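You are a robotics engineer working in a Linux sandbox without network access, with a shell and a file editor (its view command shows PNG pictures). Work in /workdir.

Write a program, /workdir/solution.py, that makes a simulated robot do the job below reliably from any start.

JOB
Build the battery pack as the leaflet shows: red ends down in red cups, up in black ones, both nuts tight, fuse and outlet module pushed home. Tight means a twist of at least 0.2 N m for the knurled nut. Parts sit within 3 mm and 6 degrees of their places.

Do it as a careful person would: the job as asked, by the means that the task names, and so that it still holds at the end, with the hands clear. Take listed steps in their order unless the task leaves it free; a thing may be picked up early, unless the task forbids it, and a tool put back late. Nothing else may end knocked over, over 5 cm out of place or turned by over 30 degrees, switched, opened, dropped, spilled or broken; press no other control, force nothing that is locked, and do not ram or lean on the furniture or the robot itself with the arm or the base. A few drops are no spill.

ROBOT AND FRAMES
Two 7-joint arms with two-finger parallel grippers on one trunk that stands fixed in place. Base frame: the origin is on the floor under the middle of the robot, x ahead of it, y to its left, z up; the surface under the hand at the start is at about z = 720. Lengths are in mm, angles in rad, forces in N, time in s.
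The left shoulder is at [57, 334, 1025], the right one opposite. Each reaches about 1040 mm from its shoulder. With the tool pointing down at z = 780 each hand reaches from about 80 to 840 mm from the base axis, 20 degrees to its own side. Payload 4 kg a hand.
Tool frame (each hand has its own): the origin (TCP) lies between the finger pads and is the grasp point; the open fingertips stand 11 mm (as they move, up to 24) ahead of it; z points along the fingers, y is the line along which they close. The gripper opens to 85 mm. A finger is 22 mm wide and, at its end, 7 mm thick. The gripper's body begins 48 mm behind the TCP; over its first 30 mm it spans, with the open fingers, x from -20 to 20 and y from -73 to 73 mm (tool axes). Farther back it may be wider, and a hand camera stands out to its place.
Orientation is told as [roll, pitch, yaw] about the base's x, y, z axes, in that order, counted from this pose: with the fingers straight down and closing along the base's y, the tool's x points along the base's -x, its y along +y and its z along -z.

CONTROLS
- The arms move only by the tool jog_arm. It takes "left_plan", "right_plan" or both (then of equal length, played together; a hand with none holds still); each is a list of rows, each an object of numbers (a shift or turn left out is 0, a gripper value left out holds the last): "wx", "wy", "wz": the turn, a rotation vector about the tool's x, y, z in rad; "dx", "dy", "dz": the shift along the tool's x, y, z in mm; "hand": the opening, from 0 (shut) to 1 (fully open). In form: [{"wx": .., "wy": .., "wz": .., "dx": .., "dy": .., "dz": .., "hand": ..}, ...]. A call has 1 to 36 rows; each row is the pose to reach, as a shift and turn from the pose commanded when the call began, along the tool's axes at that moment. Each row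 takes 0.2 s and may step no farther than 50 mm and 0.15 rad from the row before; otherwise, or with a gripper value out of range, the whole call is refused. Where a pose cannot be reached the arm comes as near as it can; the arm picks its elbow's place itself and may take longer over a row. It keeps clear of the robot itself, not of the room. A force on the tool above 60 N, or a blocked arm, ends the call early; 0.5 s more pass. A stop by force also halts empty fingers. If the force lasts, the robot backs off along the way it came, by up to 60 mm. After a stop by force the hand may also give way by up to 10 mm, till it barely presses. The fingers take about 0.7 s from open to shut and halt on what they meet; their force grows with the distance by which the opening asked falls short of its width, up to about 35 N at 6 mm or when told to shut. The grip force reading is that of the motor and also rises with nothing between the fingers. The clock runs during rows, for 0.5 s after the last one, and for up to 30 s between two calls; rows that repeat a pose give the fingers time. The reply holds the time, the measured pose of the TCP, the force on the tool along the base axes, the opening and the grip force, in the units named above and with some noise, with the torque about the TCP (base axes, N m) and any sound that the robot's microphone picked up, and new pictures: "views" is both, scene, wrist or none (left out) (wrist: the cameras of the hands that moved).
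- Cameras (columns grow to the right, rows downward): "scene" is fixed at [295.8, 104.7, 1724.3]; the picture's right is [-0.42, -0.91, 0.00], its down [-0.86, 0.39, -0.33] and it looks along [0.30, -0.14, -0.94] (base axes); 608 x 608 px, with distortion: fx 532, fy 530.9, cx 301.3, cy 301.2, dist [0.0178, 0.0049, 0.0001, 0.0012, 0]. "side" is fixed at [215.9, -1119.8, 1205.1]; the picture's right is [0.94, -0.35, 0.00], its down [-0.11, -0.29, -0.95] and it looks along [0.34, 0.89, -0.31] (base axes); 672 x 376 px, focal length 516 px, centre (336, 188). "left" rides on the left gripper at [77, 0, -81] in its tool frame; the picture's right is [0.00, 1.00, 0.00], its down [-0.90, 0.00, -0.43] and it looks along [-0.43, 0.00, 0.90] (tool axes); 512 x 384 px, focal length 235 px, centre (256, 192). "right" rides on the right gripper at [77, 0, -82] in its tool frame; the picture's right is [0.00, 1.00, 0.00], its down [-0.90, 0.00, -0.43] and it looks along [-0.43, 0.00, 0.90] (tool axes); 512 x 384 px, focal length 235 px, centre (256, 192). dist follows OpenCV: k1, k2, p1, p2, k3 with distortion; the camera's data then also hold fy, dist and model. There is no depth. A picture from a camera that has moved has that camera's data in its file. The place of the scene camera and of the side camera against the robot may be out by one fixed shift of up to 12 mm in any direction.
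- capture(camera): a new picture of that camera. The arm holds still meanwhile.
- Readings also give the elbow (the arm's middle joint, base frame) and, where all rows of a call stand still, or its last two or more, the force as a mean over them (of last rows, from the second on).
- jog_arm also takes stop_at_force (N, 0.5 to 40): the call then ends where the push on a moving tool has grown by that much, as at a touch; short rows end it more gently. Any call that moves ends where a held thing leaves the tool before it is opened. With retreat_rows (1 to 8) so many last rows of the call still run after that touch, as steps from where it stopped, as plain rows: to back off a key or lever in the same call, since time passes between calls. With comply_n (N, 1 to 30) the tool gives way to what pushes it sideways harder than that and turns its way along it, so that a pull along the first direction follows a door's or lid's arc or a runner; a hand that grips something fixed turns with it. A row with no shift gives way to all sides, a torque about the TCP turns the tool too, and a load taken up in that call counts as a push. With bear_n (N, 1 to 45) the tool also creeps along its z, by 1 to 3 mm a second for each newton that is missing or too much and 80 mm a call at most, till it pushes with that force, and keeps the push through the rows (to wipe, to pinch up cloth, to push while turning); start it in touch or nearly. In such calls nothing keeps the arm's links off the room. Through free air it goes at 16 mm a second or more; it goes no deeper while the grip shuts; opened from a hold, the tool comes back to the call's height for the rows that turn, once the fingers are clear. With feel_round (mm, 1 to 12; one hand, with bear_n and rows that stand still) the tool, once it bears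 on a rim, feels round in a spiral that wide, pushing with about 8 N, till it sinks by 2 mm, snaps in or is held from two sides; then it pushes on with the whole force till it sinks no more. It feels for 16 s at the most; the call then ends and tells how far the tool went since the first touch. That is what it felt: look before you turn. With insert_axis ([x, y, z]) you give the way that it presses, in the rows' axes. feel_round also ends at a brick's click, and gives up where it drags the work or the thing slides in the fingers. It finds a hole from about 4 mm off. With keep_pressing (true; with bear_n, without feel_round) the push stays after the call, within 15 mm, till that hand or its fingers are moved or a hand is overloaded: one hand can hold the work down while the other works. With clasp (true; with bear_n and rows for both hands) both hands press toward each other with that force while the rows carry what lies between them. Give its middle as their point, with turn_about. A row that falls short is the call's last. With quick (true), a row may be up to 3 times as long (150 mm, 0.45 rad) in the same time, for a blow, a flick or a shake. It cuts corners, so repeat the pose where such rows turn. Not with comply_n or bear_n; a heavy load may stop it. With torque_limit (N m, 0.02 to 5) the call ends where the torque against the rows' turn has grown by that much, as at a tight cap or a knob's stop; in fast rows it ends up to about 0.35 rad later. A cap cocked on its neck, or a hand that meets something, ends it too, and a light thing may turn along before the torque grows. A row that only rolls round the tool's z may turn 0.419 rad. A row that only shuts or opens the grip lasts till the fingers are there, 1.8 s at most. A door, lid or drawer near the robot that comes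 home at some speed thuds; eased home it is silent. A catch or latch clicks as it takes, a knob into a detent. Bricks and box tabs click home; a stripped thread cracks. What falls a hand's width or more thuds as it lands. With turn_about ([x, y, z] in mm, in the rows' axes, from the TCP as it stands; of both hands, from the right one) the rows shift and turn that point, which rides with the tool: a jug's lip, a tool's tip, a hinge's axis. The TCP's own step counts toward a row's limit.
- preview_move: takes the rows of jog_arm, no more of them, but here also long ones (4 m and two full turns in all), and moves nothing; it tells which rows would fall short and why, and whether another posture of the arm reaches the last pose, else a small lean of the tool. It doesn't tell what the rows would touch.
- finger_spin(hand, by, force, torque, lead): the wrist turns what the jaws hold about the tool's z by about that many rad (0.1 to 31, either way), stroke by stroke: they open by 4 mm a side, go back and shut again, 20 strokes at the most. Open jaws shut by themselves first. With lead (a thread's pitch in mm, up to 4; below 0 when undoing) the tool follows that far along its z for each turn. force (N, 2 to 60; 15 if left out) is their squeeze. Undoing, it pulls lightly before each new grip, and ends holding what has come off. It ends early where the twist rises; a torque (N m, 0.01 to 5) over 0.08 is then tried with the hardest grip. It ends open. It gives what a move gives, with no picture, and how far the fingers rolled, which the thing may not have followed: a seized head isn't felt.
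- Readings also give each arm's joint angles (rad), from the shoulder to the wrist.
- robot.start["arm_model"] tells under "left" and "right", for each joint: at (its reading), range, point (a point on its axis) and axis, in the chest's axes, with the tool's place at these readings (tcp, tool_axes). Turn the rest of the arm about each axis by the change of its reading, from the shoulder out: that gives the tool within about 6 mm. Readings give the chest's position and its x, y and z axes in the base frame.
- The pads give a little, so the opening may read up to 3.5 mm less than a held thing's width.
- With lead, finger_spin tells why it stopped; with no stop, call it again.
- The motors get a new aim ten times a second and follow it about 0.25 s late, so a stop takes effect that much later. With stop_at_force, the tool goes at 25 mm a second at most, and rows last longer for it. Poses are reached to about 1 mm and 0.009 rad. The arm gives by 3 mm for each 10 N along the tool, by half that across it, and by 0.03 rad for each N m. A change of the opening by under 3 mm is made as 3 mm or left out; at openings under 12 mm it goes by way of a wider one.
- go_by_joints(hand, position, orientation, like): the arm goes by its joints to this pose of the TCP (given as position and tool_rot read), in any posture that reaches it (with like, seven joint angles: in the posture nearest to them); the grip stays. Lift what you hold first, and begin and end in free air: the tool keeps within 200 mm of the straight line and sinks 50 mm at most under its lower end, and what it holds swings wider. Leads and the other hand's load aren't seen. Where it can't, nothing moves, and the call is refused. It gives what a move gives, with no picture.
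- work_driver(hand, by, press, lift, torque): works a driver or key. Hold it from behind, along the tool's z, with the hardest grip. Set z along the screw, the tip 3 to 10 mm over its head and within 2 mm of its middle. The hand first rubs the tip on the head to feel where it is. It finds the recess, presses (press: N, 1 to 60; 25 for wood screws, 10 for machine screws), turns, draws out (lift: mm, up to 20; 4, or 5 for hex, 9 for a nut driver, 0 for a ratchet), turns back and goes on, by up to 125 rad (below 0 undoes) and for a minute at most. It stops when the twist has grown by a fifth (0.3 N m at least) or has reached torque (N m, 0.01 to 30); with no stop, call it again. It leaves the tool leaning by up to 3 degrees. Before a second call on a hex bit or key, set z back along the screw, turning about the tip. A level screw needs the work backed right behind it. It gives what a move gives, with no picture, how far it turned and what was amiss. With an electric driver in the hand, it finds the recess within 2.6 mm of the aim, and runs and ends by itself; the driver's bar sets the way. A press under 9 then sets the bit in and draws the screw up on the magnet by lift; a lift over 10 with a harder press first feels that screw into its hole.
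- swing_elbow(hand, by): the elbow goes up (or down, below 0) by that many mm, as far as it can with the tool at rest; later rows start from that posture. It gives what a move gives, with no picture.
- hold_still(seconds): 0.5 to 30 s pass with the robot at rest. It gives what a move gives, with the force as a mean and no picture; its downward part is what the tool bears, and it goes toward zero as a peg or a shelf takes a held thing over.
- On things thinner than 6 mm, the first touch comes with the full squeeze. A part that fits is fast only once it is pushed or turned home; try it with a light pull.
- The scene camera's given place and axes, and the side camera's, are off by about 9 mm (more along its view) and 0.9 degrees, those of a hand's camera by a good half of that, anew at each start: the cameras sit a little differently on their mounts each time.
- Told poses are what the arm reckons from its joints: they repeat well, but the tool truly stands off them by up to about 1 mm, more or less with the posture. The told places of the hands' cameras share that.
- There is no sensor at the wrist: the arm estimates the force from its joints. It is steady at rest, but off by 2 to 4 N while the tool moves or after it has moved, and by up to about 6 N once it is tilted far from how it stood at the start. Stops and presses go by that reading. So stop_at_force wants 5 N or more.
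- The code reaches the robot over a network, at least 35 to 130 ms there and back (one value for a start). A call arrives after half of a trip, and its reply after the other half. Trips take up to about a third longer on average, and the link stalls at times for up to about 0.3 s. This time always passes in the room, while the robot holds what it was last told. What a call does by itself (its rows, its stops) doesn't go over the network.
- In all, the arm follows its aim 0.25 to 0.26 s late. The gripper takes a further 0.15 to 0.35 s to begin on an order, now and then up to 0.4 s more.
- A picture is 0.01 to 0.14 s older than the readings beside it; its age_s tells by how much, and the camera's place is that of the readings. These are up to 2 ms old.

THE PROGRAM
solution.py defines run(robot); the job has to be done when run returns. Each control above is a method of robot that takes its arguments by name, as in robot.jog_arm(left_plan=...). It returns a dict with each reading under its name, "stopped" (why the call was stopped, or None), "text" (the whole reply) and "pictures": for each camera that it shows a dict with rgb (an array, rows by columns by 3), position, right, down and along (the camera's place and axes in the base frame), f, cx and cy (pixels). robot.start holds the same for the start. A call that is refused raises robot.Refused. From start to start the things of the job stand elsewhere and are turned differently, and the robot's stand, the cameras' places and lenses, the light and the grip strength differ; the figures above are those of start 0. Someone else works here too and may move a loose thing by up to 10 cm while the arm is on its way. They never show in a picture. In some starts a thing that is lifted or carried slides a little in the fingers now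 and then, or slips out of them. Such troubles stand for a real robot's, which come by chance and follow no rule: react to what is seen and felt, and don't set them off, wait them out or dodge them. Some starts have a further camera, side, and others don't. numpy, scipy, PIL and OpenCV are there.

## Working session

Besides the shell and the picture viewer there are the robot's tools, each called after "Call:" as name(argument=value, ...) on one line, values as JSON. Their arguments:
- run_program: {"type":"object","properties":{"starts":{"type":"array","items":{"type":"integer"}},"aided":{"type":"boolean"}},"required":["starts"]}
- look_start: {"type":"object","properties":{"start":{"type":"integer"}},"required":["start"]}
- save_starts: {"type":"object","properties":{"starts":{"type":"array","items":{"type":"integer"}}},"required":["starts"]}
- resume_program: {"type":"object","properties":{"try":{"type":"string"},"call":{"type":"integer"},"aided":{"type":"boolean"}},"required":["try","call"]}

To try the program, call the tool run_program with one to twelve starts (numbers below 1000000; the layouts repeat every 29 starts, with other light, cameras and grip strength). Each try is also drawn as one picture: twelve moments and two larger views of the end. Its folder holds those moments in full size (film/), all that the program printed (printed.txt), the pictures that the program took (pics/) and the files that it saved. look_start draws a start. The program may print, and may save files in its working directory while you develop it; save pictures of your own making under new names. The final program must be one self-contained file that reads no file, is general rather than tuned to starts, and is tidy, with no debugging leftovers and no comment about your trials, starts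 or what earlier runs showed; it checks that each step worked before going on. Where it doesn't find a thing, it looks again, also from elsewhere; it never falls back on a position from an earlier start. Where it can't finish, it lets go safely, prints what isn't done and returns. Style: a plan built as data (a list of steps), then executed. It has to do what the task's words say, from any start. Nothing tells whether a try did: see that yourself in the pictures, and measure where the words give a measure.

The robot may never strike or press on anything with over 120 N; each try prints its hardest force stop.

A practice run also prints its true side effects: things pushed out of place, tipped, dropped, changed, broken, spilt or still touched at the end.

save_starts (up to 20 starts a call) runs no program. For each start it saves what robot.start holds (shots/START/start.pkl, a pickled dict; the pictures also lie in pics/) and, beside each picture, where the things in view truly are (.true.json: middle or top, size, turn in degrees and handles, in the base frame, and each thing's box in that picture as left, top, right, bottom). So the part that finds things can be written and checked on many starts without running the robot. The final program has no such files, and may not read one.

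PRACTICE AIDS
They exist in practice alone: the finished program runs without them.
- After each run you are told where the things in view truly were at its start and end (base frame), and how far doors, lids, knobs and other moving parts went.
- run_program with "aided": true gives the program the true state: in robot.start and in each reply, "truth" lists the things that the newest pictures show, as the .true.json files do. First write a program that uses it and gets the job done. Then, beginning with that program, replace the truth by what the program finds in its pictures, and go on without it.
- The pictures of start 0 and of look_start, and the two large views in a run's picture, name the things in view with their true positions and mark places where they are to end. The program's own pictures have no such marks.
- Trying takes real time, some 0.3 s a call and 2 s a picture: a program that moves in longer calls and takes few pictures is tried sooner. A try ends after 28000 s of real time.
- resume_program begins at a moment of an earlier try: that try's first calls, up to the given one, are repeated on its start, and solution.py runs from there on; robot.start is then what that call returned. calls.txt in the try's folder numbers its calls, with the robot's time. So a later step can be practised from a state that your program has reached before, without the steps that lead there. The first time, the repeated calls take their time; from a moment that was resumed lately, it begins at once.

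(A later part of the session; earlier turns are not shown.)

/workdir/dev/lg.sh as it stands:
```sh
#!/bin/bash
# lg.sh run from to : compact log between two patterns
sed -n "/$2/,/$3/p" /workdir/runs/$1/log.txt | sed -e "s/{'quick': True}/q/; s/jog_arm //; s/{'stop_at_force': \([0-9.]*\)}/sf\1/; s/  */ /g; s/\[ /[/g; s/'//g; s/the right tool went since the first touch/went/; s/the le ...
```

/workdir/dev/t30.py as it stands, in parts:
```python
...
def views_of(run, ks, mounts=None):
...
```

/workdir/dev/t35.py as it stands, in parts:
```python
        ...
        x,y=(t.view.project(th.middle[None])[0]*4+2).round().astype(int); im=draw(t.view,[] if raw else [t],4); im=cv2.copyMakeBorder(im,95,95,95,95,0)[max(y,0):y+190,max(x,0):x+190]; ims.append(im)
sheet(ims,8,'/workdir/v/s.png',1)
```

```bash
cd /workdir; cat src/20_shapes.py | sed -n 1,182p
```

```text
# ---------------------------------------------------------------------------
# Shapes. Each has its origin under its middle, and lies as it does in the
# finished pack, whose long axis is y.
# ---------------------------------------------------------------------------

COLOURS = (None, "mat", "wood", "blue", "red", "green", "yellow", "orange", "white", "ivory", "grey", "metal", "knurl", "black")
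TABLE_HEIGHT = 720.0
MAT_THICKNESS = 12.0


def bore(x, y, z, radius, colour):
    """The rim of a round hole, or of a spot, in a level face of the given colour."""
    return carried(shift(x, y), circle(radius, z) * np.repeat([1, 1, -1], 3)), colour


def slot(x, y, z, length, width, colour):
    """The rim of an oblong hole in a level face of the given colour."""
    corners = [np.array([i * length / 2, j * width / 2, 0]) for i, j in ((1, 1), (-1, 1), (-1, -1), (1, -1))]
    rows = [line(corners[i - 1], corners[i], corners[i - 1] + corners[i]) for i in range(4)]
    return carried(shift(x, y, z), np.vstack(rows)), colour


UPRIGHT, UPSIDE_DOWN, ON_SIDE, ON_END = np.eye(4), turn(Y, 180), turn(Y, 90), turn(X, 90)
ROUND = 0


class Shape:
    """Solids and face marks, with the samples by which the cameras know them.

    `rests` are the ways it can lie; `fold` is how often it repeats in a turn about its z (ROUND: always);
    `reversible`: it may be turned end over end; `handle` tells by which solid it is held, if not by all.
    """

    def __init__(self, name, solids, marks=(), rests=(UPRIGHT,), fold=2, step=3.0, reversible=False, handle=None):
        self.name, self.solids, self.rests, self.fold = name, solids, rests, fold
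        self.body, self.handle = Solids(solids), Solids(solids if handle is None else [solids[handle]])
        self.low, self.high = self.body.bounds()
        self.middle, self.radius = (self.low + self.high) / 2, norm(self.high - self.low) / 2
        self.twins = np.array([about(self.middle, way) @ turn(Z, yaw) for way in (UPRIGHT, UPSIDE_DOWN)[:1 + reversible]
                               for yaw in np.arange(0, 360, 15 if fold == ROUND else 360 / fold)])
        self.edges = [(rows, s.colour) for s in solids for rows in solid_edges(s)] + list(marks)
        skins = [solid_skin(s, step) for s in solids]
        skin = np.vstack(skins)
        colour = np.concatenate([np.full(len(rows), COLOURS.index(s.colour)) for rows, s in zip(skins, solids)])
        bare = self.body.distance(skin[:, :3] + 0.3 * skin[:, 3:]) > 0.1
        self.skin, self.skin_colour = skin[bare & (colour > 0)], colour[bare & (colour > 0)]
        self.hull = np.vstack([solid_hull(s, step) for s in solids])

    def outline(self, eye):
        """Edge samples as seen from an eye: their rows, their colours and the edge that each lies on."""
        edges = self.edges + [(rows, s.colour) for s in self.solids if s.round for rows in solid_flanks(s, eye)]
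        counts = [len(rows) for rows, _ in edges]
        colours = np.repeat([COLOURS.index(colour) for _, colour in edges], counts)
        return np.vstack([rows for rows, _ in edges]), colours, np.repeat(np.arange(len(edges)), counts)

    def resting(self, rest, x, y, yaw, floor):
        """Its pose when it lies in that way on a level floor, with its middle over x, y."""
        turned = turn(Z, yaw) @ rest @ pose(-self.middle)
        return shift(x, y, floor - apply(turned, self.hull)[:, 2].min()) @ turned

    def yaws(self, rest, step):
        """The turns about the vertical that differ when it lies in that way."""
        if abs(rest[2, 2]) < 0.5:
            return spaced(0, 360, step)
        return np.zeros(1) if self.fold == ROUND else spaced(0, 360 / self.fold, step)


RINGS = [(x, y) for x in (40, 115) for y in (180, 235, 290, 345)]
MAT = Shape(
    "mat",
    [box(0, 0, 340, 800, 0, 12, "mat"), cylinder(-110, -170, 8, 12, 31, "white")]
    + [cylinder(x, y, 14.4, 12, 24.5, "white") for x, y in RINGS]
    + [cylinder(-75, y, 2.8, 12, 26) for y in (285, 345)],
    [bore(x, y, 24.5, 9.8, "white") for x, y in RINGS],
    fold=1, step=8,
)
LEAFLET_FOOT = Shape("leaflet", [box(0, 0, 8, 420, 0, 1, "white")], step=6)
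CUPS = [(x, y, colour) for y, colour in ((40.5, "black"), (13.5, "red"), (-13.5, "black"), (-40.5, "red"))
        for x in (18, -18)]
RODS = (78, -78)
BOARD_TOP, ROD_TOP = 90.0, 104.5
BASE = Shape(
    "base",
    [box(0, 0, 80, 190, 0, 9.7, "grey")]
    + [cylinder(x, y, 12.5, 9.7, 22.5, colour) for x, y, colour in CUPS]
    + [cylinder(0, y, 3, 9.7, ROD_TOP) for y in RODS],
    [bore(x, y, 22.2, 9.5, colour) for x, y, colour in CUPS],
    fold=1, step=5,
)
CELL = Shape(
    "cell",
    [cylinder(0, 0, 8.9, 0.3, 52.4, "green"), cylinder(0, 0, 9, 52.4, 64.2, "red"),
     cylinder(0, 0, 4, 64.2, 65), cylinder(0, 0, 7.6, 0, 0.3)],
    rests=(UPRIGHT, UPSIDE_DOWN, ON_SIDE), fold=ROUND,
)
SLEEVE = Shape(
    "sleeve", [cylinder(0, 0, 8, 0, 55, "metal")], [bore(0, 0, z, 4, "metal") for z in (0, 55)],
    rests=(UPRIGHT, ON_SIDE), fold=ROUND, reversible=True,
)
PINS = ((4.5, 40.5), (-4.5, 40.5), (0, 13.5), (0, -13.5), (4.5, -40.5), (-4.5, -40.5))
HOLDER = Shape(
    "holder",
    [box(0, 0, 59, 180, 0, 10, "yellow")] + [cylinder(0, y, 9, 10, 20, "yellow") for y in RODS]
    + [cylinder(x, y, 1.5, 10, 24) for x, y in PINS],
    [bore(x, y, 10, 9.8, "yellow") for x, y, _ in CUPS] + [bore(0, y, 20, 3.4, "yellow") for y in RODS],
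    step=5, handle=0,
)
RED_LINK, BLACK_LINK = (
    Shape(colour + " link", [box(0, 0, 56, 24, 0, 10, colour)], [bore(x, 0, 10, 2.2, colour) for x in (-4.5, 4.5)])
    for colour in ("red", "black")
)
BLUE_LINK = Shape(
    "blue link", [box(0, 0, 56, 51, 0, 10, "blue")], [bore(0, y, 10, 2.2, "blue") for y in (-13.5, 13.5)], step=4
)
FUSE_SOCKET, OUTLET_SOCKET = (0, 27, 24), (0, -18, 18)
BOARD = Shape(
    "board",
    [box(0, 0, 57, 180, 0, 5.3, "green"), box(0, 27, 24, 26, 5.3, 24, "black"), box(0, -18, 36, 44, 5.3, 17.8, "black")],
    [bore(0, y, 5.3, 3.4, "green") for y in RODS],
    fold=1, step=5, handle=2,
)
NUT = Shape(
    "nut", [cylinder(0, 0, 7, 0, 3), cylinder(0, 0, 13, 3, 15, "knurl")],
    [bore(0, 0, z, 3, "metal") for z in (0, 15)],
    rests=(UPRIGHT, UPSIDE_DOWN, ON_SIDE), fold=ROUND, step=2, handle=1,
)
FUSE = Shape(
    "fuse", [box(0, 0, 15.2, 21.2, 0, 14, "orange"), cylinder(0, 0, 2.5, -16.5, 0, "metal")],
    rests=(ON_SIDE, ON_END, UPSIDE_DOWN), step=2, handle=0,
)
OUTLET = Shape(
    "outlet",
    [box(0, 0, 29.5, 35.7, 0, 19.7, "ivory")] + [cylinder(x, y, 1.2, -9.7, 0) for x in (-8, 8) for y in (-10, 10)],
    [slot(x, 0, 19.7, 5, 12, "ivory") for x in (-4.5, 4.5)],
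    rests=(UPRIGHT, UPSIDE_DOWN, ON_SIDE, ON_END), handle=0,
)


def fingertip(opening):
    """How far the fingertips stand ahead of the TCP."""
    return np.sqrt(57.5 ** 2 - (opening / 2 - 5.7) ** 2) - 33.1


def pads(opening):
    tip = fingertip(opening)
    return [box(0, side * (opening / 2 + 3.75), 22, 7.5, tip - 37.5, tip, "black") for side in (-1, 1)]


def pad_outlines(opening):
    """The pads as the hand's own camera sees them: their bevels leave only these edges sharp."""
    shape, tip = Shape("pads", pads(opening), step=10), fingertip(opening)
    shape.body, shape.edges = Solids([]), []
    for side in (-1, 1):
        for a, b, inward, step, colour in (
            ((-10.25, 0, -32), (-10.25, 0, -3), (1, 1, 0), 1, "black"),
            ((-8, 0, -0.25), (7, 0, -0.25), (0, 1, -1), 1, "black"),
            ((11, 0.5, -2.8), (11, 6.5, -2.8), (-1, 0, -1), 0.4, "black"),
            ((11, 1.8, -34), (11, 1.8, -5), -Y, 2, None),
            ((11, 7, -34), (11, 7, -4), -Y, 2, None),
        ):
            rows = carried(shift(0, opening / 2, tip), line(a, b, inward, step))
            shape.edges.append((rows * np.tile([1, side, 1], 3), colour))
    return shape


def gripper(opening):
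    """The solids of a hand, in its tool frame."""
    tip, half = fingertip(opening), opening / 2
    backs = [(18, 5, 13, 5, 22), (20, 5, 19, 22, 36), (28, 1, 32, 36, 58)]
    fingers = [box(0, side * (half + (inner + outer) / 2), wide, outer - inner, tip - last, tip - first)
               for wide, inner, outer, first, last in backs for side in (-1, 1)]
    return pads(opening) + fingers + [
        *(box(0, side * (half + 15), 40, 30, tip - 70, tip - 46) for side in (-1, 1)),
        box(0, 0, 40, 124 + opening / 4, -95, min(tip - 58, -55)),
        cylinder(0, 0, 40, -200, -72),
        cylinder(0, 0, 48, -355, -200),
        box(-42, 0, 26, 42, -132, -82),
        box(83, 0, 40, 34, -118, -80),
        box(62, 0, 50, 90, -178, -112),
    ]
```

```bash
cd /workdir; cat > dev/t36.py <<'E'
from t30 import *
V=views_of('013_start17',[151,152,153,154,155,156,158,159])
ims=[]
for v in V:
    im=cv2.resize(v.rgb[120:384,130:390],None,fx=2,fy=2,interpolation=cv2.INTER_CUBIC); cv2.putText(im,str(v.k),(5,22),0,0.7,(255,255,0),2); ims.append(im)
im=np.vstack([np.hstack(ims[:4]),np.hstack(ims[4:8])])
cv2.imwrite('/workdir/v/s.png',im[...,::-1])
E
cd dev; python t36.py
```

```text
(no output)
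```

View /workdir/v/s.png

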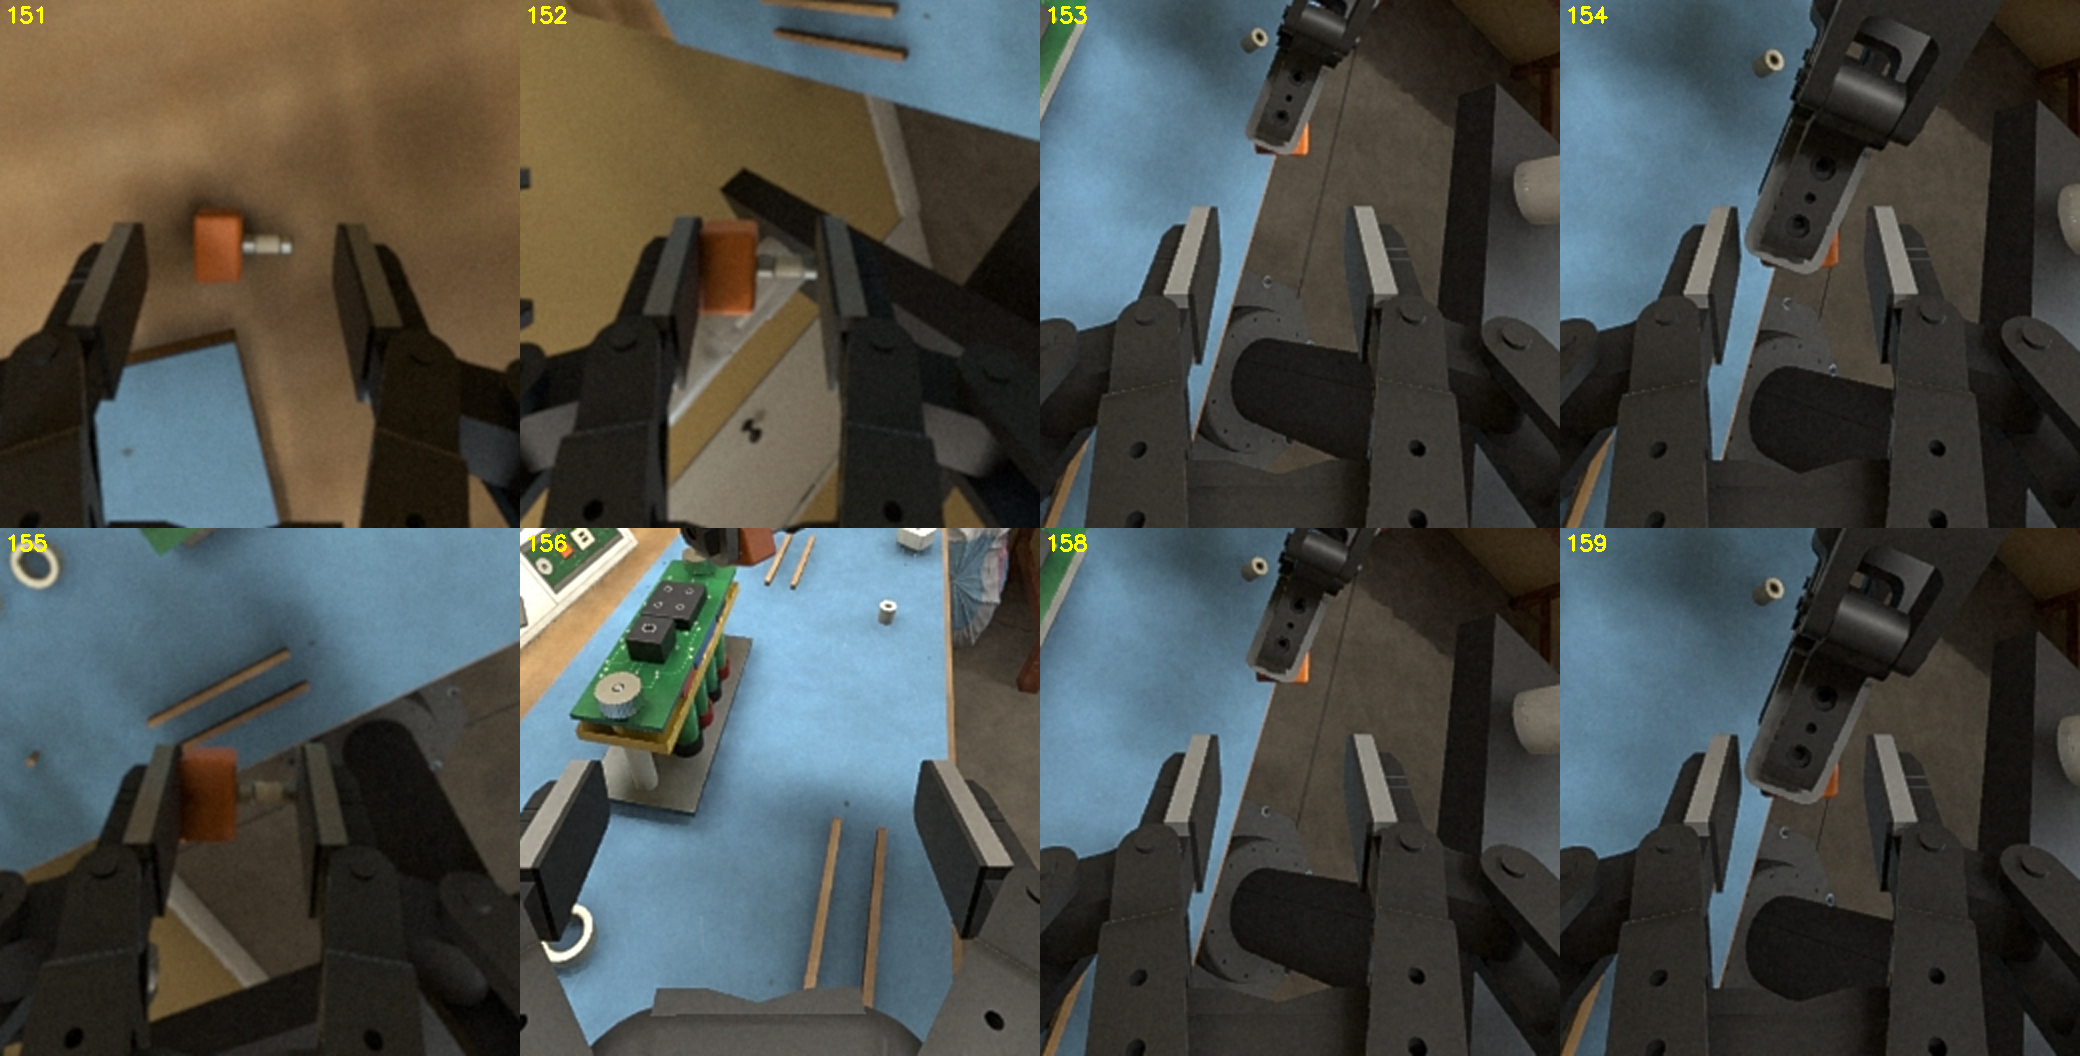

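```bash
cd /workdir; dev/lg.sh 013_start17 "STEP nut 1" "STEP fuse" 230 | grep -v "follow base\|miss\| q [LR]" | head -70; ls dev/S*.pkl; sed -n 1,110p src/10_geometry.py
```

```text
STEP nut 1 t588 call 327
 MOVE fetch right cost 3.2 [511.3 -282.3 759.8] z [0.1 -0. -0.99] y [-0. -1. 0.] 26.0 0.3s
 v106 follow nut merit 0.67 moved [0.18 0.16 0. ] 0.26 err [-0.01 0. 0.01]
 #331 t595.2 sf10 R [512.4 -282.3 759.4] r4 e[0.9 -0.1 -0.4]/0.37 F[-0.9 2.2 0.4] o46.5
 #332 t597.3 R [512.4 -282.5 759.2] r1 e[0.9 -0.3 -0.6]/0.28 F[-1.7 1.5 1.1] o26.0
 MOVE seat right cost 2.4 [719.7 -14.1 854.7] z [0.09 0.05 -0.99] y [0.5 -0.86 -0. ] None 0.0s
 v107 load nut merit 0.80 off [0.39 -0.05 0.13 -0.01] 
 #336 t604.2 R [718.9 -13.4 866.8] r3 e[0.1 0.4 0.1]/0.16 F[-2.8 -0.1 1.2] o26.0
 v108 load nut merit 0.81 off [0.42 -0.07 0.12 -0.02] 
 #338 t606.5 R [719.1 -14.4 866.3] r3 e[0.5 -0.2 -0.4]/0.13 F[-0.1 0.2 0.9] o26.0
 v109 load nut merit 0.81 off [0.42 -0.08 0.13 0.02] 
 #340 t610.4 sf7.0 R [718.7 -13.9 855.1] r9 e[-0.4 0.5 6. ]/0.38 F[-1.3 0.9 5.8] o26.0
 #341 t612.0 R [718.6 -14. 855.1] r1 e[-0.1 -0.1 1. ]/0.14 F[0.4 1.8 1.4] o26.0
 sink h 0.4 drift [-0.5 0.4]
 #342 t613.5 R [718.2 -14.7 854.3] r1 e[-0.5 -0.8 -0.2]/0.20 F[-1.2 0.5 -1.3] o40.0
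 #343 t615.0 R [717.5 -14.4 896.4] r3 e[-1.2 -0.5 -0.1]/0.11 F[-1.7 1.4 1.3] o40.0
 v110 bears nut True share 1.00 [0.81 0.94] [720. -13. 835.]
 #348 t620.8 R [718.5 -14.3 866.4] r3 e[-0.5 -0.6 -0.1]/0.47 F[-1.5 1.2 -0.3] o36.8
 GAUGE 5.75 base [720.54 -91.74 732. 0. -0. 0.31]
 #350 t623.3 sf10 R [718.9 -13.6 853.5] r4 e[-0.1 0.1 0.1]/0.13 F[-1. -0.6 -0.9] o36.8
 #351 t688.5 finger_spin {hand: right, by: 31, force: 15, torque: 0.4, lead: 1.0} R [716.5 -12.7 849.6] F[-2.2 1.3 -0.7] o39.2
 > {fingers rolled: 15.882, strokes: 6} 
 #352 t750.0 finger_spin {hand: right, by: 31, force: 15, torque: 0.4, lead: 1.0} R [714.6 -10.5 847.8] F[-0.8 0.3 -0.2] o38.0
 > {fingers rolled: 12.566, strokes: 5} 
 #353 t815.6 finger_spin {hand: right, by: 31, force: 15, torque: 0.4, lead: 1.0} R [711.5 -12.9 846.9] F[-2.8 -2. -0.8] o37.5
 > {fingers rolled: 8.133, strokes: 7} 
 #354 t833.8 finger_spin {hand: right, by: 31, force: 15, torque: 0.4, lead: 1.0} R [706.2 -11.7 846.2] F[-2.9 0.6 -0.7] o39.2
 > the twist at the wrist rose to the torque asked for {fingers rolled: 1.134, strokes: 2} 
 #355 t835.1 R [706. -12.1 860.4] r2 e[-0.2 -0.4 0.2]/0.26 F[-2.3 1.6 0.8] o39.2
!! nut 1: the base is not where it was
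 #357 t837.5 R [705.9 -11.9 908.8] r3 e[-0.2 -0. -1.5]/0.33 F[-0.7 -0.2 -0.9] o39.2
 #386 t880.1 R [700.1 -11. 866.2] r3 e[0. -0.5 -0.1]/0.34 F[-2.9 0.8 -0.4] o37.5
 GAUGE 0.00 base [709.8 -88.76 732. 0. -0. 6.83]
 #388 t883.0 sf10 R [700.3 -10.5 847.9] r4 e[0.2 -0. -0.1]/0.16 F[-0.5 -1.3 0.8] o37.5
 #389 t911.6 finger_spin {hand: right, by: 31, force: 15, torque: 0.4, lead: 1.0} R [700.6 -11.1 846.4] F[-0.5 1.9 0. ] o38.5
 > the twist at the wrist rose to the torque asked for {fingers rolled: 3.543, strokes: 4} 
 #390 t913.6 R [700.7 -10.9 859.7] r2 e[0.1 0.2 -0.7]/0.24 F[-2.6 0.9 -1. ] o38.5
 GAUGE 0.50 base [709.56 -88.82 732. 0. -0. 6.82]
 #392 t916.3 R [700.8 -10.6 887.4] r1 e[0.1 0.4 -0.7]/0.06 F[-1.2 0.8 0.3] o38.5
 v129 bears nut True share 1.00 [0.73 0.91] [700. -11. 830.]
STEP nut 2 t916 call 393
 MOVE fetch right cost 1.1 [631.2 -163.9 759.9] z [0. 0. -1.] y [0.5 -0.86 0. ] 26.0 0.1s
 v130 follow nut merit 0.69 moved [-0.01 0.18 0. ] 0.07 err [-0. 0. 0.24]
 #397 t923.8 sf10 R [630.7 -163.5 759.9] r4 e[-0.5 0.2 -0.3]/0.14 F[-3.5 1.5 -0.5] o46.5
 #398 t925.5 R [631. -163.4 760.9] r1 e[-0.2 0.3 0.7]/0.14 F[-1.8 -0.1 2.4] o26.0
 MOVE seat right cost 0.0 [718.5 -166.5 856.2] z [0. 0. -1.] y [0.12 -0.99 0. ] None 0.0s
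 v131 load nut merit 0.78 off [-0.11 0.09 -0.03 0.02] 
 #402 t931.6 R [718.6 -165.4 867.5] r3 e[-0.2 0.1 -0.3]/0.20 F[-2.2 -0.3 -0.3] o26.0
 v132 load nut merit 0.80 off [-0.09 0.13 -0.04 0.02] 
 #404 t935.3 sf7.0 R [718.7 -165.9 856. ] r9 e[0.1 -0.5 6.4]/0.00 F[-2.5 0.7 -0.2] o26.0
 > touch
 sink h 0.8 drift [0.1 -0.5]
 #405 t937.0 R [718.7 -165.9 856. ] r1 e[0. 0. 0.]/0.00 F[-2.5 0.9 -0.6] o40.0
 #406 t938.5 R [718.2 -164.9 898.5] r3 e[-0.5 1. 0.5]/0.00 F[-2.2 0.2 0.4] o40.0
 v133 bears nut True share 1.00 [0.77 0.91] [718. -166. 835.]
 #411 t944.6 R [718.8 -165.7 865.7] r3 e[0.6 0.2 -0.4]/0.21 F[-1.7 0.4 -1.1] o36.8
 GAUGE 6.25 base [709.39 -88.24 732. 0. -0. 6.77]
 #413 t947.3 sf10 R [718.1 -165.8 853.3] r4 e[-0.1 0.1 -0. ]/0.21 F[-3. 0.7 -1.2] o36.8
 #414 t1010.4 finger_spin {hand: right, by: 31, force: 15, torque: 0.4, lead: 1.0} R [718.7 -166. 850.4] F[-2.4 0. 0.8] o39.2
 > {fingers rolled: 15.184, strokes: 6} 
 #415 t1071.1 finger_spin {hand: right, by: 31, force: 15, torque: 0.4, lead: 1.0} R [718.8 -165.9 847.2] F[-2.8 -1.6 0.3] o38.0
 > {fingers rolled: 12.566, strokes: 5} 
 #416 t1146.7 finger_spin {hand: right, by: 31, force: 15, torque: 0.4, lead: 1.0} R [714. -168.9 846. ] F[-2.2 2.2 -0.9] o38.0
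 > the twist at the wrist rose to the torque asked for {fingers rolled: 9.652, strokes: 8} 
 #417 t1148.5 R [714.3 -168.9 860.2] r2 e[0.3 0. 0.2]/0.00 F[-3.1 0.3 -1.3] o38.0
 GAUGE 0.50 base [705.06 -90.72 732. 0. -0. 3.83]
 #419 t1150.5 R [714.5 -169.4 887.7] r1 e[0.4 -0.5 -0.4]/0.00 F[-1.4 1.4 -2. ] o38.0
 v137 bears nut True share 1.00 [0.63 0.82] [710. -169. 830.]
STEP fuse t1150 call 420
dev/S0.pkl
dev/S1.pkl
dev/S13.pkl
dev/S14.pkl
dev/S16.pkl
dev/S17.pkl
dev/S2.pkl
dev/S21.pkl
dev/S3.pkl
dev/S4.pkl
dev/S8.pkl
dev/S9.pkl
import contextlib
import functools
import itertools
from collections import namedtuple

import cv2
import numpy as np
from scipy import ndimage
from scipy.spatial.transform import Rotation

# ---------------------------------------------------------------------------
# Geometry. Poses are 4 x 4 matrices; lengths are in mm.
# ---------------------------------------------------------------------------

X, Y, Z = np.eye(3)
norm = np.linalg.norm
inv = np.linalg.inv


def unit(v):
    return np.asarray(v, float) / (norm(v, axis=-1, keepdims=True) + 1e-12)


def pose(position=(0, 0, 0), axes=None):
    T = np.eye(4)
    T[:3, 3] = position
    if axes is not None:
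        T[:3, :3] = axes
    return T


def shift(x=0.0, y=0.0, z=0.0):
    return pose((x, y, z))


def twist(v):
    """The pose with shift v[:3] and rotation vector v[3:]."""
    return pose(v[:3], cv2.Rodrigues(np.array(v[3:], float))[0])


def untwist(T):
    return np.r_[T[:3, 3], Rotation.from_matrix(T[:3, :3]).as_rotvec()]


def turn(axis, degrees):
    return twist(np.r_[0, 0, 0, unit(axis) * np.radians(degrees)])


def about(point, T):
    """The motion T, taken about a point instead of the origin."""
    return pose(point) @ T @ pose(-np.asarray(point, float))


def apply(T, points):
    return np.asarray(points, float) @ T[:3, :3].T + T[:3, 3]


def angle(a, b):
    return float(np.degrees(np.arccos(np.clip(unit(a) @ unit(b), -1, 1))))


def gap(A, B):
    """Distance (mm) and angle (degrees) between two poses."""
    v = untwist(inv(A) @ B)
    return norm(v[:3]), np.degrees(norm(v[3:]))


def aligning(a, b):
    """The least turn that takes direction a to direction b."""
    axis = np.cross(a, b)
    return turn(axis if norm(axis) > 1e-6 else np.cross(a, [0.3, 0.5, 0.8]), angle(a, b))


def between(A, B, shares, extra=0):
    """Poses on the way from A to B: z swings the shortest way, and the roll about it takes `extra` more turns."""
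    relative = inv(A) @ B
    swing = aligning(Z, relative[:3, 2])
    rolled = inv(swing) @ relative
    swing, roll = untwist(swing)[3:], np.degrees(np.arctan2(rolled[1, 0], rolled[0, 0])) + 360 * extra
    return np.array([A @ twist(share * np.r_[relative[:3, 3], swing]) @ turn(Z, share * roll) for share in shares])


def spaced(low, high, step):
    """Middles of equal pieces, about `step` long, of a span."""
    n = max(1, int(round((high - low) / step)))
    return low + (np.arange(n) + 0.5) * (high - low) / n


def grid(*spans):
    """Every combination of one value from each span, as rows."""
    return np.stack(np.meshgrid(*spans, indexing="ij"), -1).reshape(-1, len(spans)).astype(float)


def batches(rows, most):
    return np.array_split(rows, 1 + len(rows) // most)


def ramp(value, low, high):
    """0 at `low`, 1 at `high`, and level beyond them."""
    return np.clip((value - low) / (high - low), 0, 1)


Solid = namedtuple("Solid", "round frame half colour")


def box(x, y, length, width, low, high, colour=None):
    return Solid(False, shift(x, y, (low + high) / 2), np.array([length, width, high - low]) / 2, colour)


def cylinder(x, y, radius, low, high, colour=None):
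```

```bash
cd /workdir; cat dev/fake.py; cat dev/x5.py; cat dev/build.py; cat src/45_relief.py
```

```text
"""python fake.py layout [event ...]: runs solution.py against a kinematic stand-in."""
import sys,os,pickle,time
os.makedirs('/tmp/fake%s'%sys.argv[1],exist_ok=True); os.chdir('/tmp/fake%s'%sys.argv[1]); os.system('rm -f *')
exec(compile(open('/workdir/solution.py').read(),'/workdir/solution.py','exec'))
SHP={s.name:s for s in PARTS}
RGB={None:(.6,.6,.62),'mat':(.43,.58,.69),'wood':(.62,.48,.36),'blue':(.15,.25,.75),'red':(.8,.15,.13),'green':(.2,.5,.25),'yellow':(.85,.72,.2),'orange':(.9,.4,.1),'white':(.9,.9,.9),'ivory':(.9,.9,.88),'grey':(.7,.7,.7),'metal':(.72,.72,.74),'knurl':(.6,.6,.6),'black':(.12,.12,.13)}
def render(frame,solids,spots):
    u,v=np.meshgrid(np.arange(512)-255.5,np.arange(384)-191.5); D=np.dstack([u/235,v/235,0*u+1])@frame[:3,:3].T; o=frame[:3,3]
    depth=np.where(D[...,2]<0,(720-o[2])/np.minimum(D[...,2],-1e-6),1e5); img=np.zeros((384,512,3))+RGB['wood']
    for s in solids:
        L=apply(inv(frame),solid_hull(s._replace(round=False),1000))
        if (L[:,2]<1).all(): continue
        if (L[:,2]<1).any(): lo,hi=(0,0),(512,384)
        else: px=L[:,:2]/L[:,2:]*235+[256,192]; lo=np.clip(px.min(0)-1,0,[512,384]).astype(int); hi=np.clip(px.max(0)+2,0,[512,384]).astype(int)
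        sl=slice(lo[1],hi[1]),slice(lo[0],hi[0]); d=D[sl]@s.frame[:3,:3]
        if not d.size: continue
        d[np.abs(d)<1e-9]=1e-9; p=apply(inv(s.frame),o); a,b=(-s.half-p)/d,(s.half-p)/d; en=np.minimum(a,b); ax=en.argmax(2); t0,t1=en.max(2),np.maximum(a,b).min(2)
        n=-np.sign(d)*np.eye(3)[ax]
        if s.round:
            q=(d[...,:2]**2).sum(2); m=-(d[...,:2]@p[:2])/q; sp=m*m-(p[:2]@p[:2]-s.half[0]**2)/q; sp=np.sign(sp)*np.sqrt(np.abs(sp))
            side=m-sp>t0; t0=np.maximum(t0,m-sp); t1=np.minimum(t1,m+sp); n=np.where(side[...,None],(p+d*t0[...,None])*[1,1,0]/s.half[0],n)
        hit=(t0<t1)&(t0>0)&(t0<depth[sl]); depth[sl][hit]=t0[hit]; img[sl][hit]=np.outer(0.72+0.28*(n[hit]@s.frame[:3,:3].T@unit([.3,.2,1])),RGB[s.colour])
    W=o+D*depth[...,None]
    for c,r in spots:
        m=(np.abs(W[...,0]-c[0])<r)&(np.abs(W[...,1]-c[1])<r); m[m]=norm(W[m]-c,axis=1)<r; img[m]*=0.45
    return (np.clip(cv2.GaussianBlur(img,(0,0),0.6)+np.random.randn(384,512,3)*0.008,0,1)*255).astype(np.uint8)
class Fake:
    class Refused(Exception): pass
    def __init__(s,layout,events):
        s.start=pickle.load(open(f'/workdir/shots/{layout}/start.pkl','rb')); s.A={n:Arm(n,s.start) for n in('left','right')}; s.t=0; s.events=events; s.picks=0; s.n=0
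        for a in s.A.values(): a.loadp=None; a.true=a.told_mount@twist([2,-1,2,.003,-.004,.002])
        m,fx,th=pickle.load(open(f'/workdir/dev/S{layout}.pkl','rb')); s.mat=m; s.things=[Thing(SHP[n],p) for n,p,_ in th]
        f=fx[len(MAT.solids)].frame; s.fixed=moved(m,MAT.solids)+moved(f@shift(-10,0,-6),LEAFLET.solids); s.steps=list(PLAN)
    def one(s,shape): return next(t for t in s.things if t.shape is shape)
    def host(s,st): return s.one(BASE).pose@{'base':np.eye(4),'holder':shift(z=64.7),'board':shift(z=84.7)}[st.host.name]
    def reply(s,stopped=None,text=''):
        r=dict(clock=s.t,stopped=stopped,text=text)
        for n,a in s.A.items():
            q=np.array(a.joint_angles(a.told)); out=unit(a.spans(a.told))
            r.update({n+'_position':a.told[:3,3].tolist(),n+'_tool_rot':Rotation.from_matrix((a.told@DOWN)[:3,:3]).as_euler('xyz').tolist(),n+'_opening':a.opening,n+'_force':[0,0,0],n+'_mean force':[0,0,0],n+'_finger_force':0,n+'_joint angles':q,n+'_elbow':a.shoulder+out*300+Z*200})
        return r
    def capture(s,camera):
        a=s.A[camera]; so=s.fixed+[x for t in s.things for x in t.solids]
        for b in s.A.values(): so+=moved(b.told,[x._replace(colour='black') for x in gripper(b.opening)[:9 if b is a else 14]])
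        spots=[(apply(t.pose,rows[:,:3].mean(0)),norm(rows[0,:3]-rows[:,:3].mean(0))) for t in s.things+[Thing(MAT,s.mat)] for rows,_ in t.shape.edges[sum(len(solid_edges(x)) for x in t.shape.solids):]]
        F=a.told@a.told_mount; return dict(stopped=None,text='',pictures={camera:dict(rgb=render(a.told@a.true,so,spots),position=F[:3,3],right=F[:3,0],down=F[:3,1],along=F[:3,2],f=235.,cx=256.,cy=192.)})
    def preview_move(s,**k): return dict(text='every row is in reach',stopped=None)
    def support(s,t):
        z=apply(t.pose,t.shape.hull)[:,2].min(); on=(np.abs(apply(inv(s.mat),t.middle)[:2])<[170,400]).all(); drop=z-720-12*on
        for st in s.steps:
            if st.shape is t.shape and st.host is not t.shape:
                d=t.middle-apply(s.host(st)@st.offset,t.shape.middle)
                if norm(d[:2])<4 and d[2]>-6: return d[2]-(st.entry if norm(d[:2])>1.2 and d[2]>st.entry-1 or st.shape is NUT and d[2]>st.entry-1 else 0)
        return drop
    def set_hand(s,a,w):
        if a.load and w>a.width: t,a.load=a.load,None; t.pose=t.pose if any(b.load is t for b in s.A.values()) else shift(z=-s.support(t))@t.pose
        if not a.load and w<a.opening:
            for t in s.things:
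                L=apply(inv(a.told)@t.pose,t.shape.hull); m=(np.abs(L[:,0])<11)&(np.abs(L[:,1])<a.opening/2+.5)&(L[:,2]<fingertip(np.ptp(L[:,1]) if np.ptp(L[:,1])<80 else 40))&(L[:,2]>-20)
                if m.sum()>3 and np.ptp(L[m,1])>max(w,4) and t.shape is not BASE:
                    a.loadp=squared(t.shape,inv(a.told)@t.pose,20); L=apply(a.loadp,t.shape.hull); a.load=t; a.width=np.ptp(L[m,1]); s.picks+=1; a.since=0
        a.opening=a.width-1.5 if a.load else max(w,0.5)
    def jog_arm(s,stop_at_force=None,bear_n=None,**k):
        stopped=None; s.t+=.55; s.n+=1
        for n,a in s.A.items():
            rows=k.get(n+'_plan'); 
            if not rows: continue
            assert len(rows)<=36; A=a.aim; prev=np.zeros(6); s.t+=.2*len(rows)/len([x for x in k if x.endswith('plan')])
            for row in rows:
                v=np.array([row.get(x,0) for x in('dx','dy','dz','wx','wy','wz')],float); f=3 if k.get('quick') else 1
                if norm((v-prev)[:3])>50*f or norm((v-prev)[3:])>.15*f: raise s.Refused('row too long %s'%(v-prev))
                prev=v; a.aim=a.told=A@twist(v)
                if norm(a.spans(a.told))>736: builtins.print('FAKE: out of reach',norm(a.spans(a.told)))
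                if a.load:
                    a.load.pose=a.told@a.loadp; d=s.support(a.load); a.since+=1
                    if stop_at_force and d<0: a.aim=a.told=shift(z=-d)@a.told; a.load.pose=a.told@a.loadp; stopped='touch'; break
                    if a.since==6 and 'slide%d'%s.picks in s.events: a.loadp=about([0,0,15],turn(Y,6))@shift(1,0,4)@a.loadp; builtins.print('FAKE: slide')
                    if a.since==6 and 'drop%d'%s.picks in s.events:
                        t=a.load; a.load=None; a.opening=.5; t.pose=t.shape.resting(t.shape.rests[-1],640,s.mat[1,3]-70,33,732); stopped='left the tool'; builtins.print('FAKE: drop'); break
                if 'hand' in row: s.set_hand(a,row['hand']*85)
            if bear_n and a.load: d=s.support(a.load); a.aim=a.told=shift(z=-d)@a.told; a.load.pose=a.told@a.loadp
        for e in s.events:
            if e.startswith('move') and int(e.split(':')[1])==s.n: t=s.one(SHP[e.split(':')[2]]); t.pose=shift(*eval(e.split(':')[3]))@t.pose; builtins.print('FAKE: moved')
        return s.reply(stopped)
    def finger_spin(s,hand,by,force=15,torque=None,lead=0):
        a=s.A[hand]; s.set_hand(a,0); t=a.load; left=t.pose[2,3]-s.one(BASE).pose[2,3]-90; d=min(by/6.283*1.0,left)
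        t.pose=shift(z=-d)@t.pose; a.load=None; a.opening=34; a.aim=a.told=a.told@shift(z=by/6.283*lead if d<left else d); s.t+=30
        r=s.reply('the twist reached the torque' if d==left else None); return r
    def swing_elbow(s,**k): return s.reply()
    def hold_still(s,**k): return s.reply()
import builtins
F=Fake(int(sys.argv[1]),sys.argv[2:]); t0=time.time(); run(F)
builtins.print('real %.0f'%(time.time()-t0),[ (st.name,round(float(min(norm(t.middle-apply(F.host(st)@st.offset,t.shape.middle)) for t in F.things if t.shape is st.shape)),1))[1] for st in PLAN])
MOST_TROUBLES = 5
@wrap(Builder, 'advance')
def _(old, self, step):
    if P['clock'] > 2100: raise RuntimeError('too long')
    return old(self, step)
import sys,glob,pickle,os,base64,zlib
src=''.join(open(f).read() for f in sorted(glob.glob('/workdir/src/*.py')))
def items(f):
    out=[]
    with open(f,'rb') as h:
        while True:
            try: out.append(pickle.load(h))
            except EOFError: return out
if __name__=='__main__':
    if len(sys.argv)>1:
        pf='/workdir/dev/prints.pkl'
        pr=pickle.load(open(pf,'rb')) if os.path.exists(pf) else {}
        for d in glob.glob('/workdir/shots/*/start.pkl'):
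            n=int(d.split('/')[-2])
            if n not in pr.values(): st=pickle.load(open(d,'rb')); pr[tuple(map(float,st['left_position']))+tuple(map(float,st['right_position']))]=n
        pickle.dump(pr,open(pf,'wb'))
        src+=open('/workdir/dev/probe.py').read()+'PRINTS = %r\n'%pr
        if sys.argv[1]!='-': src+=open('/workdir/dev/'+sys.argv[1]).read()
        if len(sys.argv)>2:
            run,n=sys.argv[2],int(sys.argv[3]); st=[s for s in items(f'/workdir/runs/{run}/states.pkl') if s and s['n']==n][-1]
            src+='RESUME = %r\n'%base64.b64encode(zlib.compress(pickle.dumps((items(f'/workdir/runs/{run}/start.pkl')[0],st))))
    open('/workdir/solution.py','w').write(src); compile(src,'solution.py','exec')


# ---------------------------------------------------------------------------
# Room for the hand: the scene as a map of heights.
# ---------------------------------------------------------------------------

@functools.cache
def hand_points(opening):
    """Points on the fingers and on the rest of a hand, in its tool frame."""
    solids = gripper(opening)
    fingers = [solid_hull(solid, 6) for solid in solids[:2]] + [solid_hull(solid, 10) for solid in solids[2:6]]
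    return np.vstack(fingers), np.vstack([solid_hull(solid, 15 if i < 5 else 24) for i, solid in enumerate(solids[6:])])


class Relief:
    """The heights of some solids over the table, on a grid of 1 mm."""

    LOW, SIZE = np.array([360, -780]), (800, 1560)

    def __init__(self, solids):
        self.layers, hulls = {}, [solid_hull(solid, 4 if solid.round else 1000) for solid in solids]
        self.patches = sorted(
            ((float(hull[:, 2].max()), cv2.convexHull((8 * (hull[:, :2] - self.LOW)[:, ::-1]).round().astype(np.int32)))
             for hull in hulls), key=lambda patch: patch[0])

    def heights(self, points, margin):
        """The greatest height within `margin` of each point."""
        if margin not in self.layers:
            layer = self.layers[margin] = np.full(self.SIZE, TABLE_HEIGHT, np.float32)
            for top, outline in self.patches:
                cv2.fillConvexPoly(layer, outline, top, shift=3)
                if margin:
                    cv2.polylines(layer, [outline], True, top, 2 * margin, shift=3)
        x, y = (np.clip(points[..., i] - (self.LOW[i] - 0.5), 0, self.SIZE[i] - 1).astype(np.int32) for i in (0, 1))
        return self.layers[margin][x, y]

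    def excess(self, poses, points, margin):
        """How far each pose would have to rise for the points that it carries to clear the relief by `margin` sideways."""
        rises = []
        for some in batches(poses.astype(np.float32), 300):
            world = points.astype(np.float32) @ some[:, :3, :3].transpose(0, 2, 1) + some[:, None, :3, 3]
            rises.append((self.heights(world, margin) - world[..., 2]).max(1))
        return np.concatenate(rises)

    def crowding(self, tools, width):
        """What it costs to stand at each tool pose and shut on, or open from, that width: infinite without room."""
        shut, ajar, wide = (hand_points(round(width + more)) for more in (0, 6, 12))
        costs = np.zeros(len(tools))
        for points, margin, gap_below, price in (
            (ajar[0], 1, 1.0, np.inf), (shut[0], 0, 1.0, np.inf), (wide[1], 6, 5, np.inf),
            (ajar[0], 3, 0.5, 1.0), (wide[0], 4, 0.5, 0.7), (wide[1], 16, 12, 0.7),
        ):
            live = np.flatnonzero(np.isfinite(costs))
            costs[live[self.excess(tools[live], points, margin) > -gap_below]] += price
        return costs

    def slack(self, tool, width, most):
        """How much wider than a width the fingers can open there."""
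        roomy = (more for more in range(most, 6, -2) if self.excess(tool[None], hand_points(round(width + more))[0], 3)[0] < 0)
        return next(roomy, 6)
```

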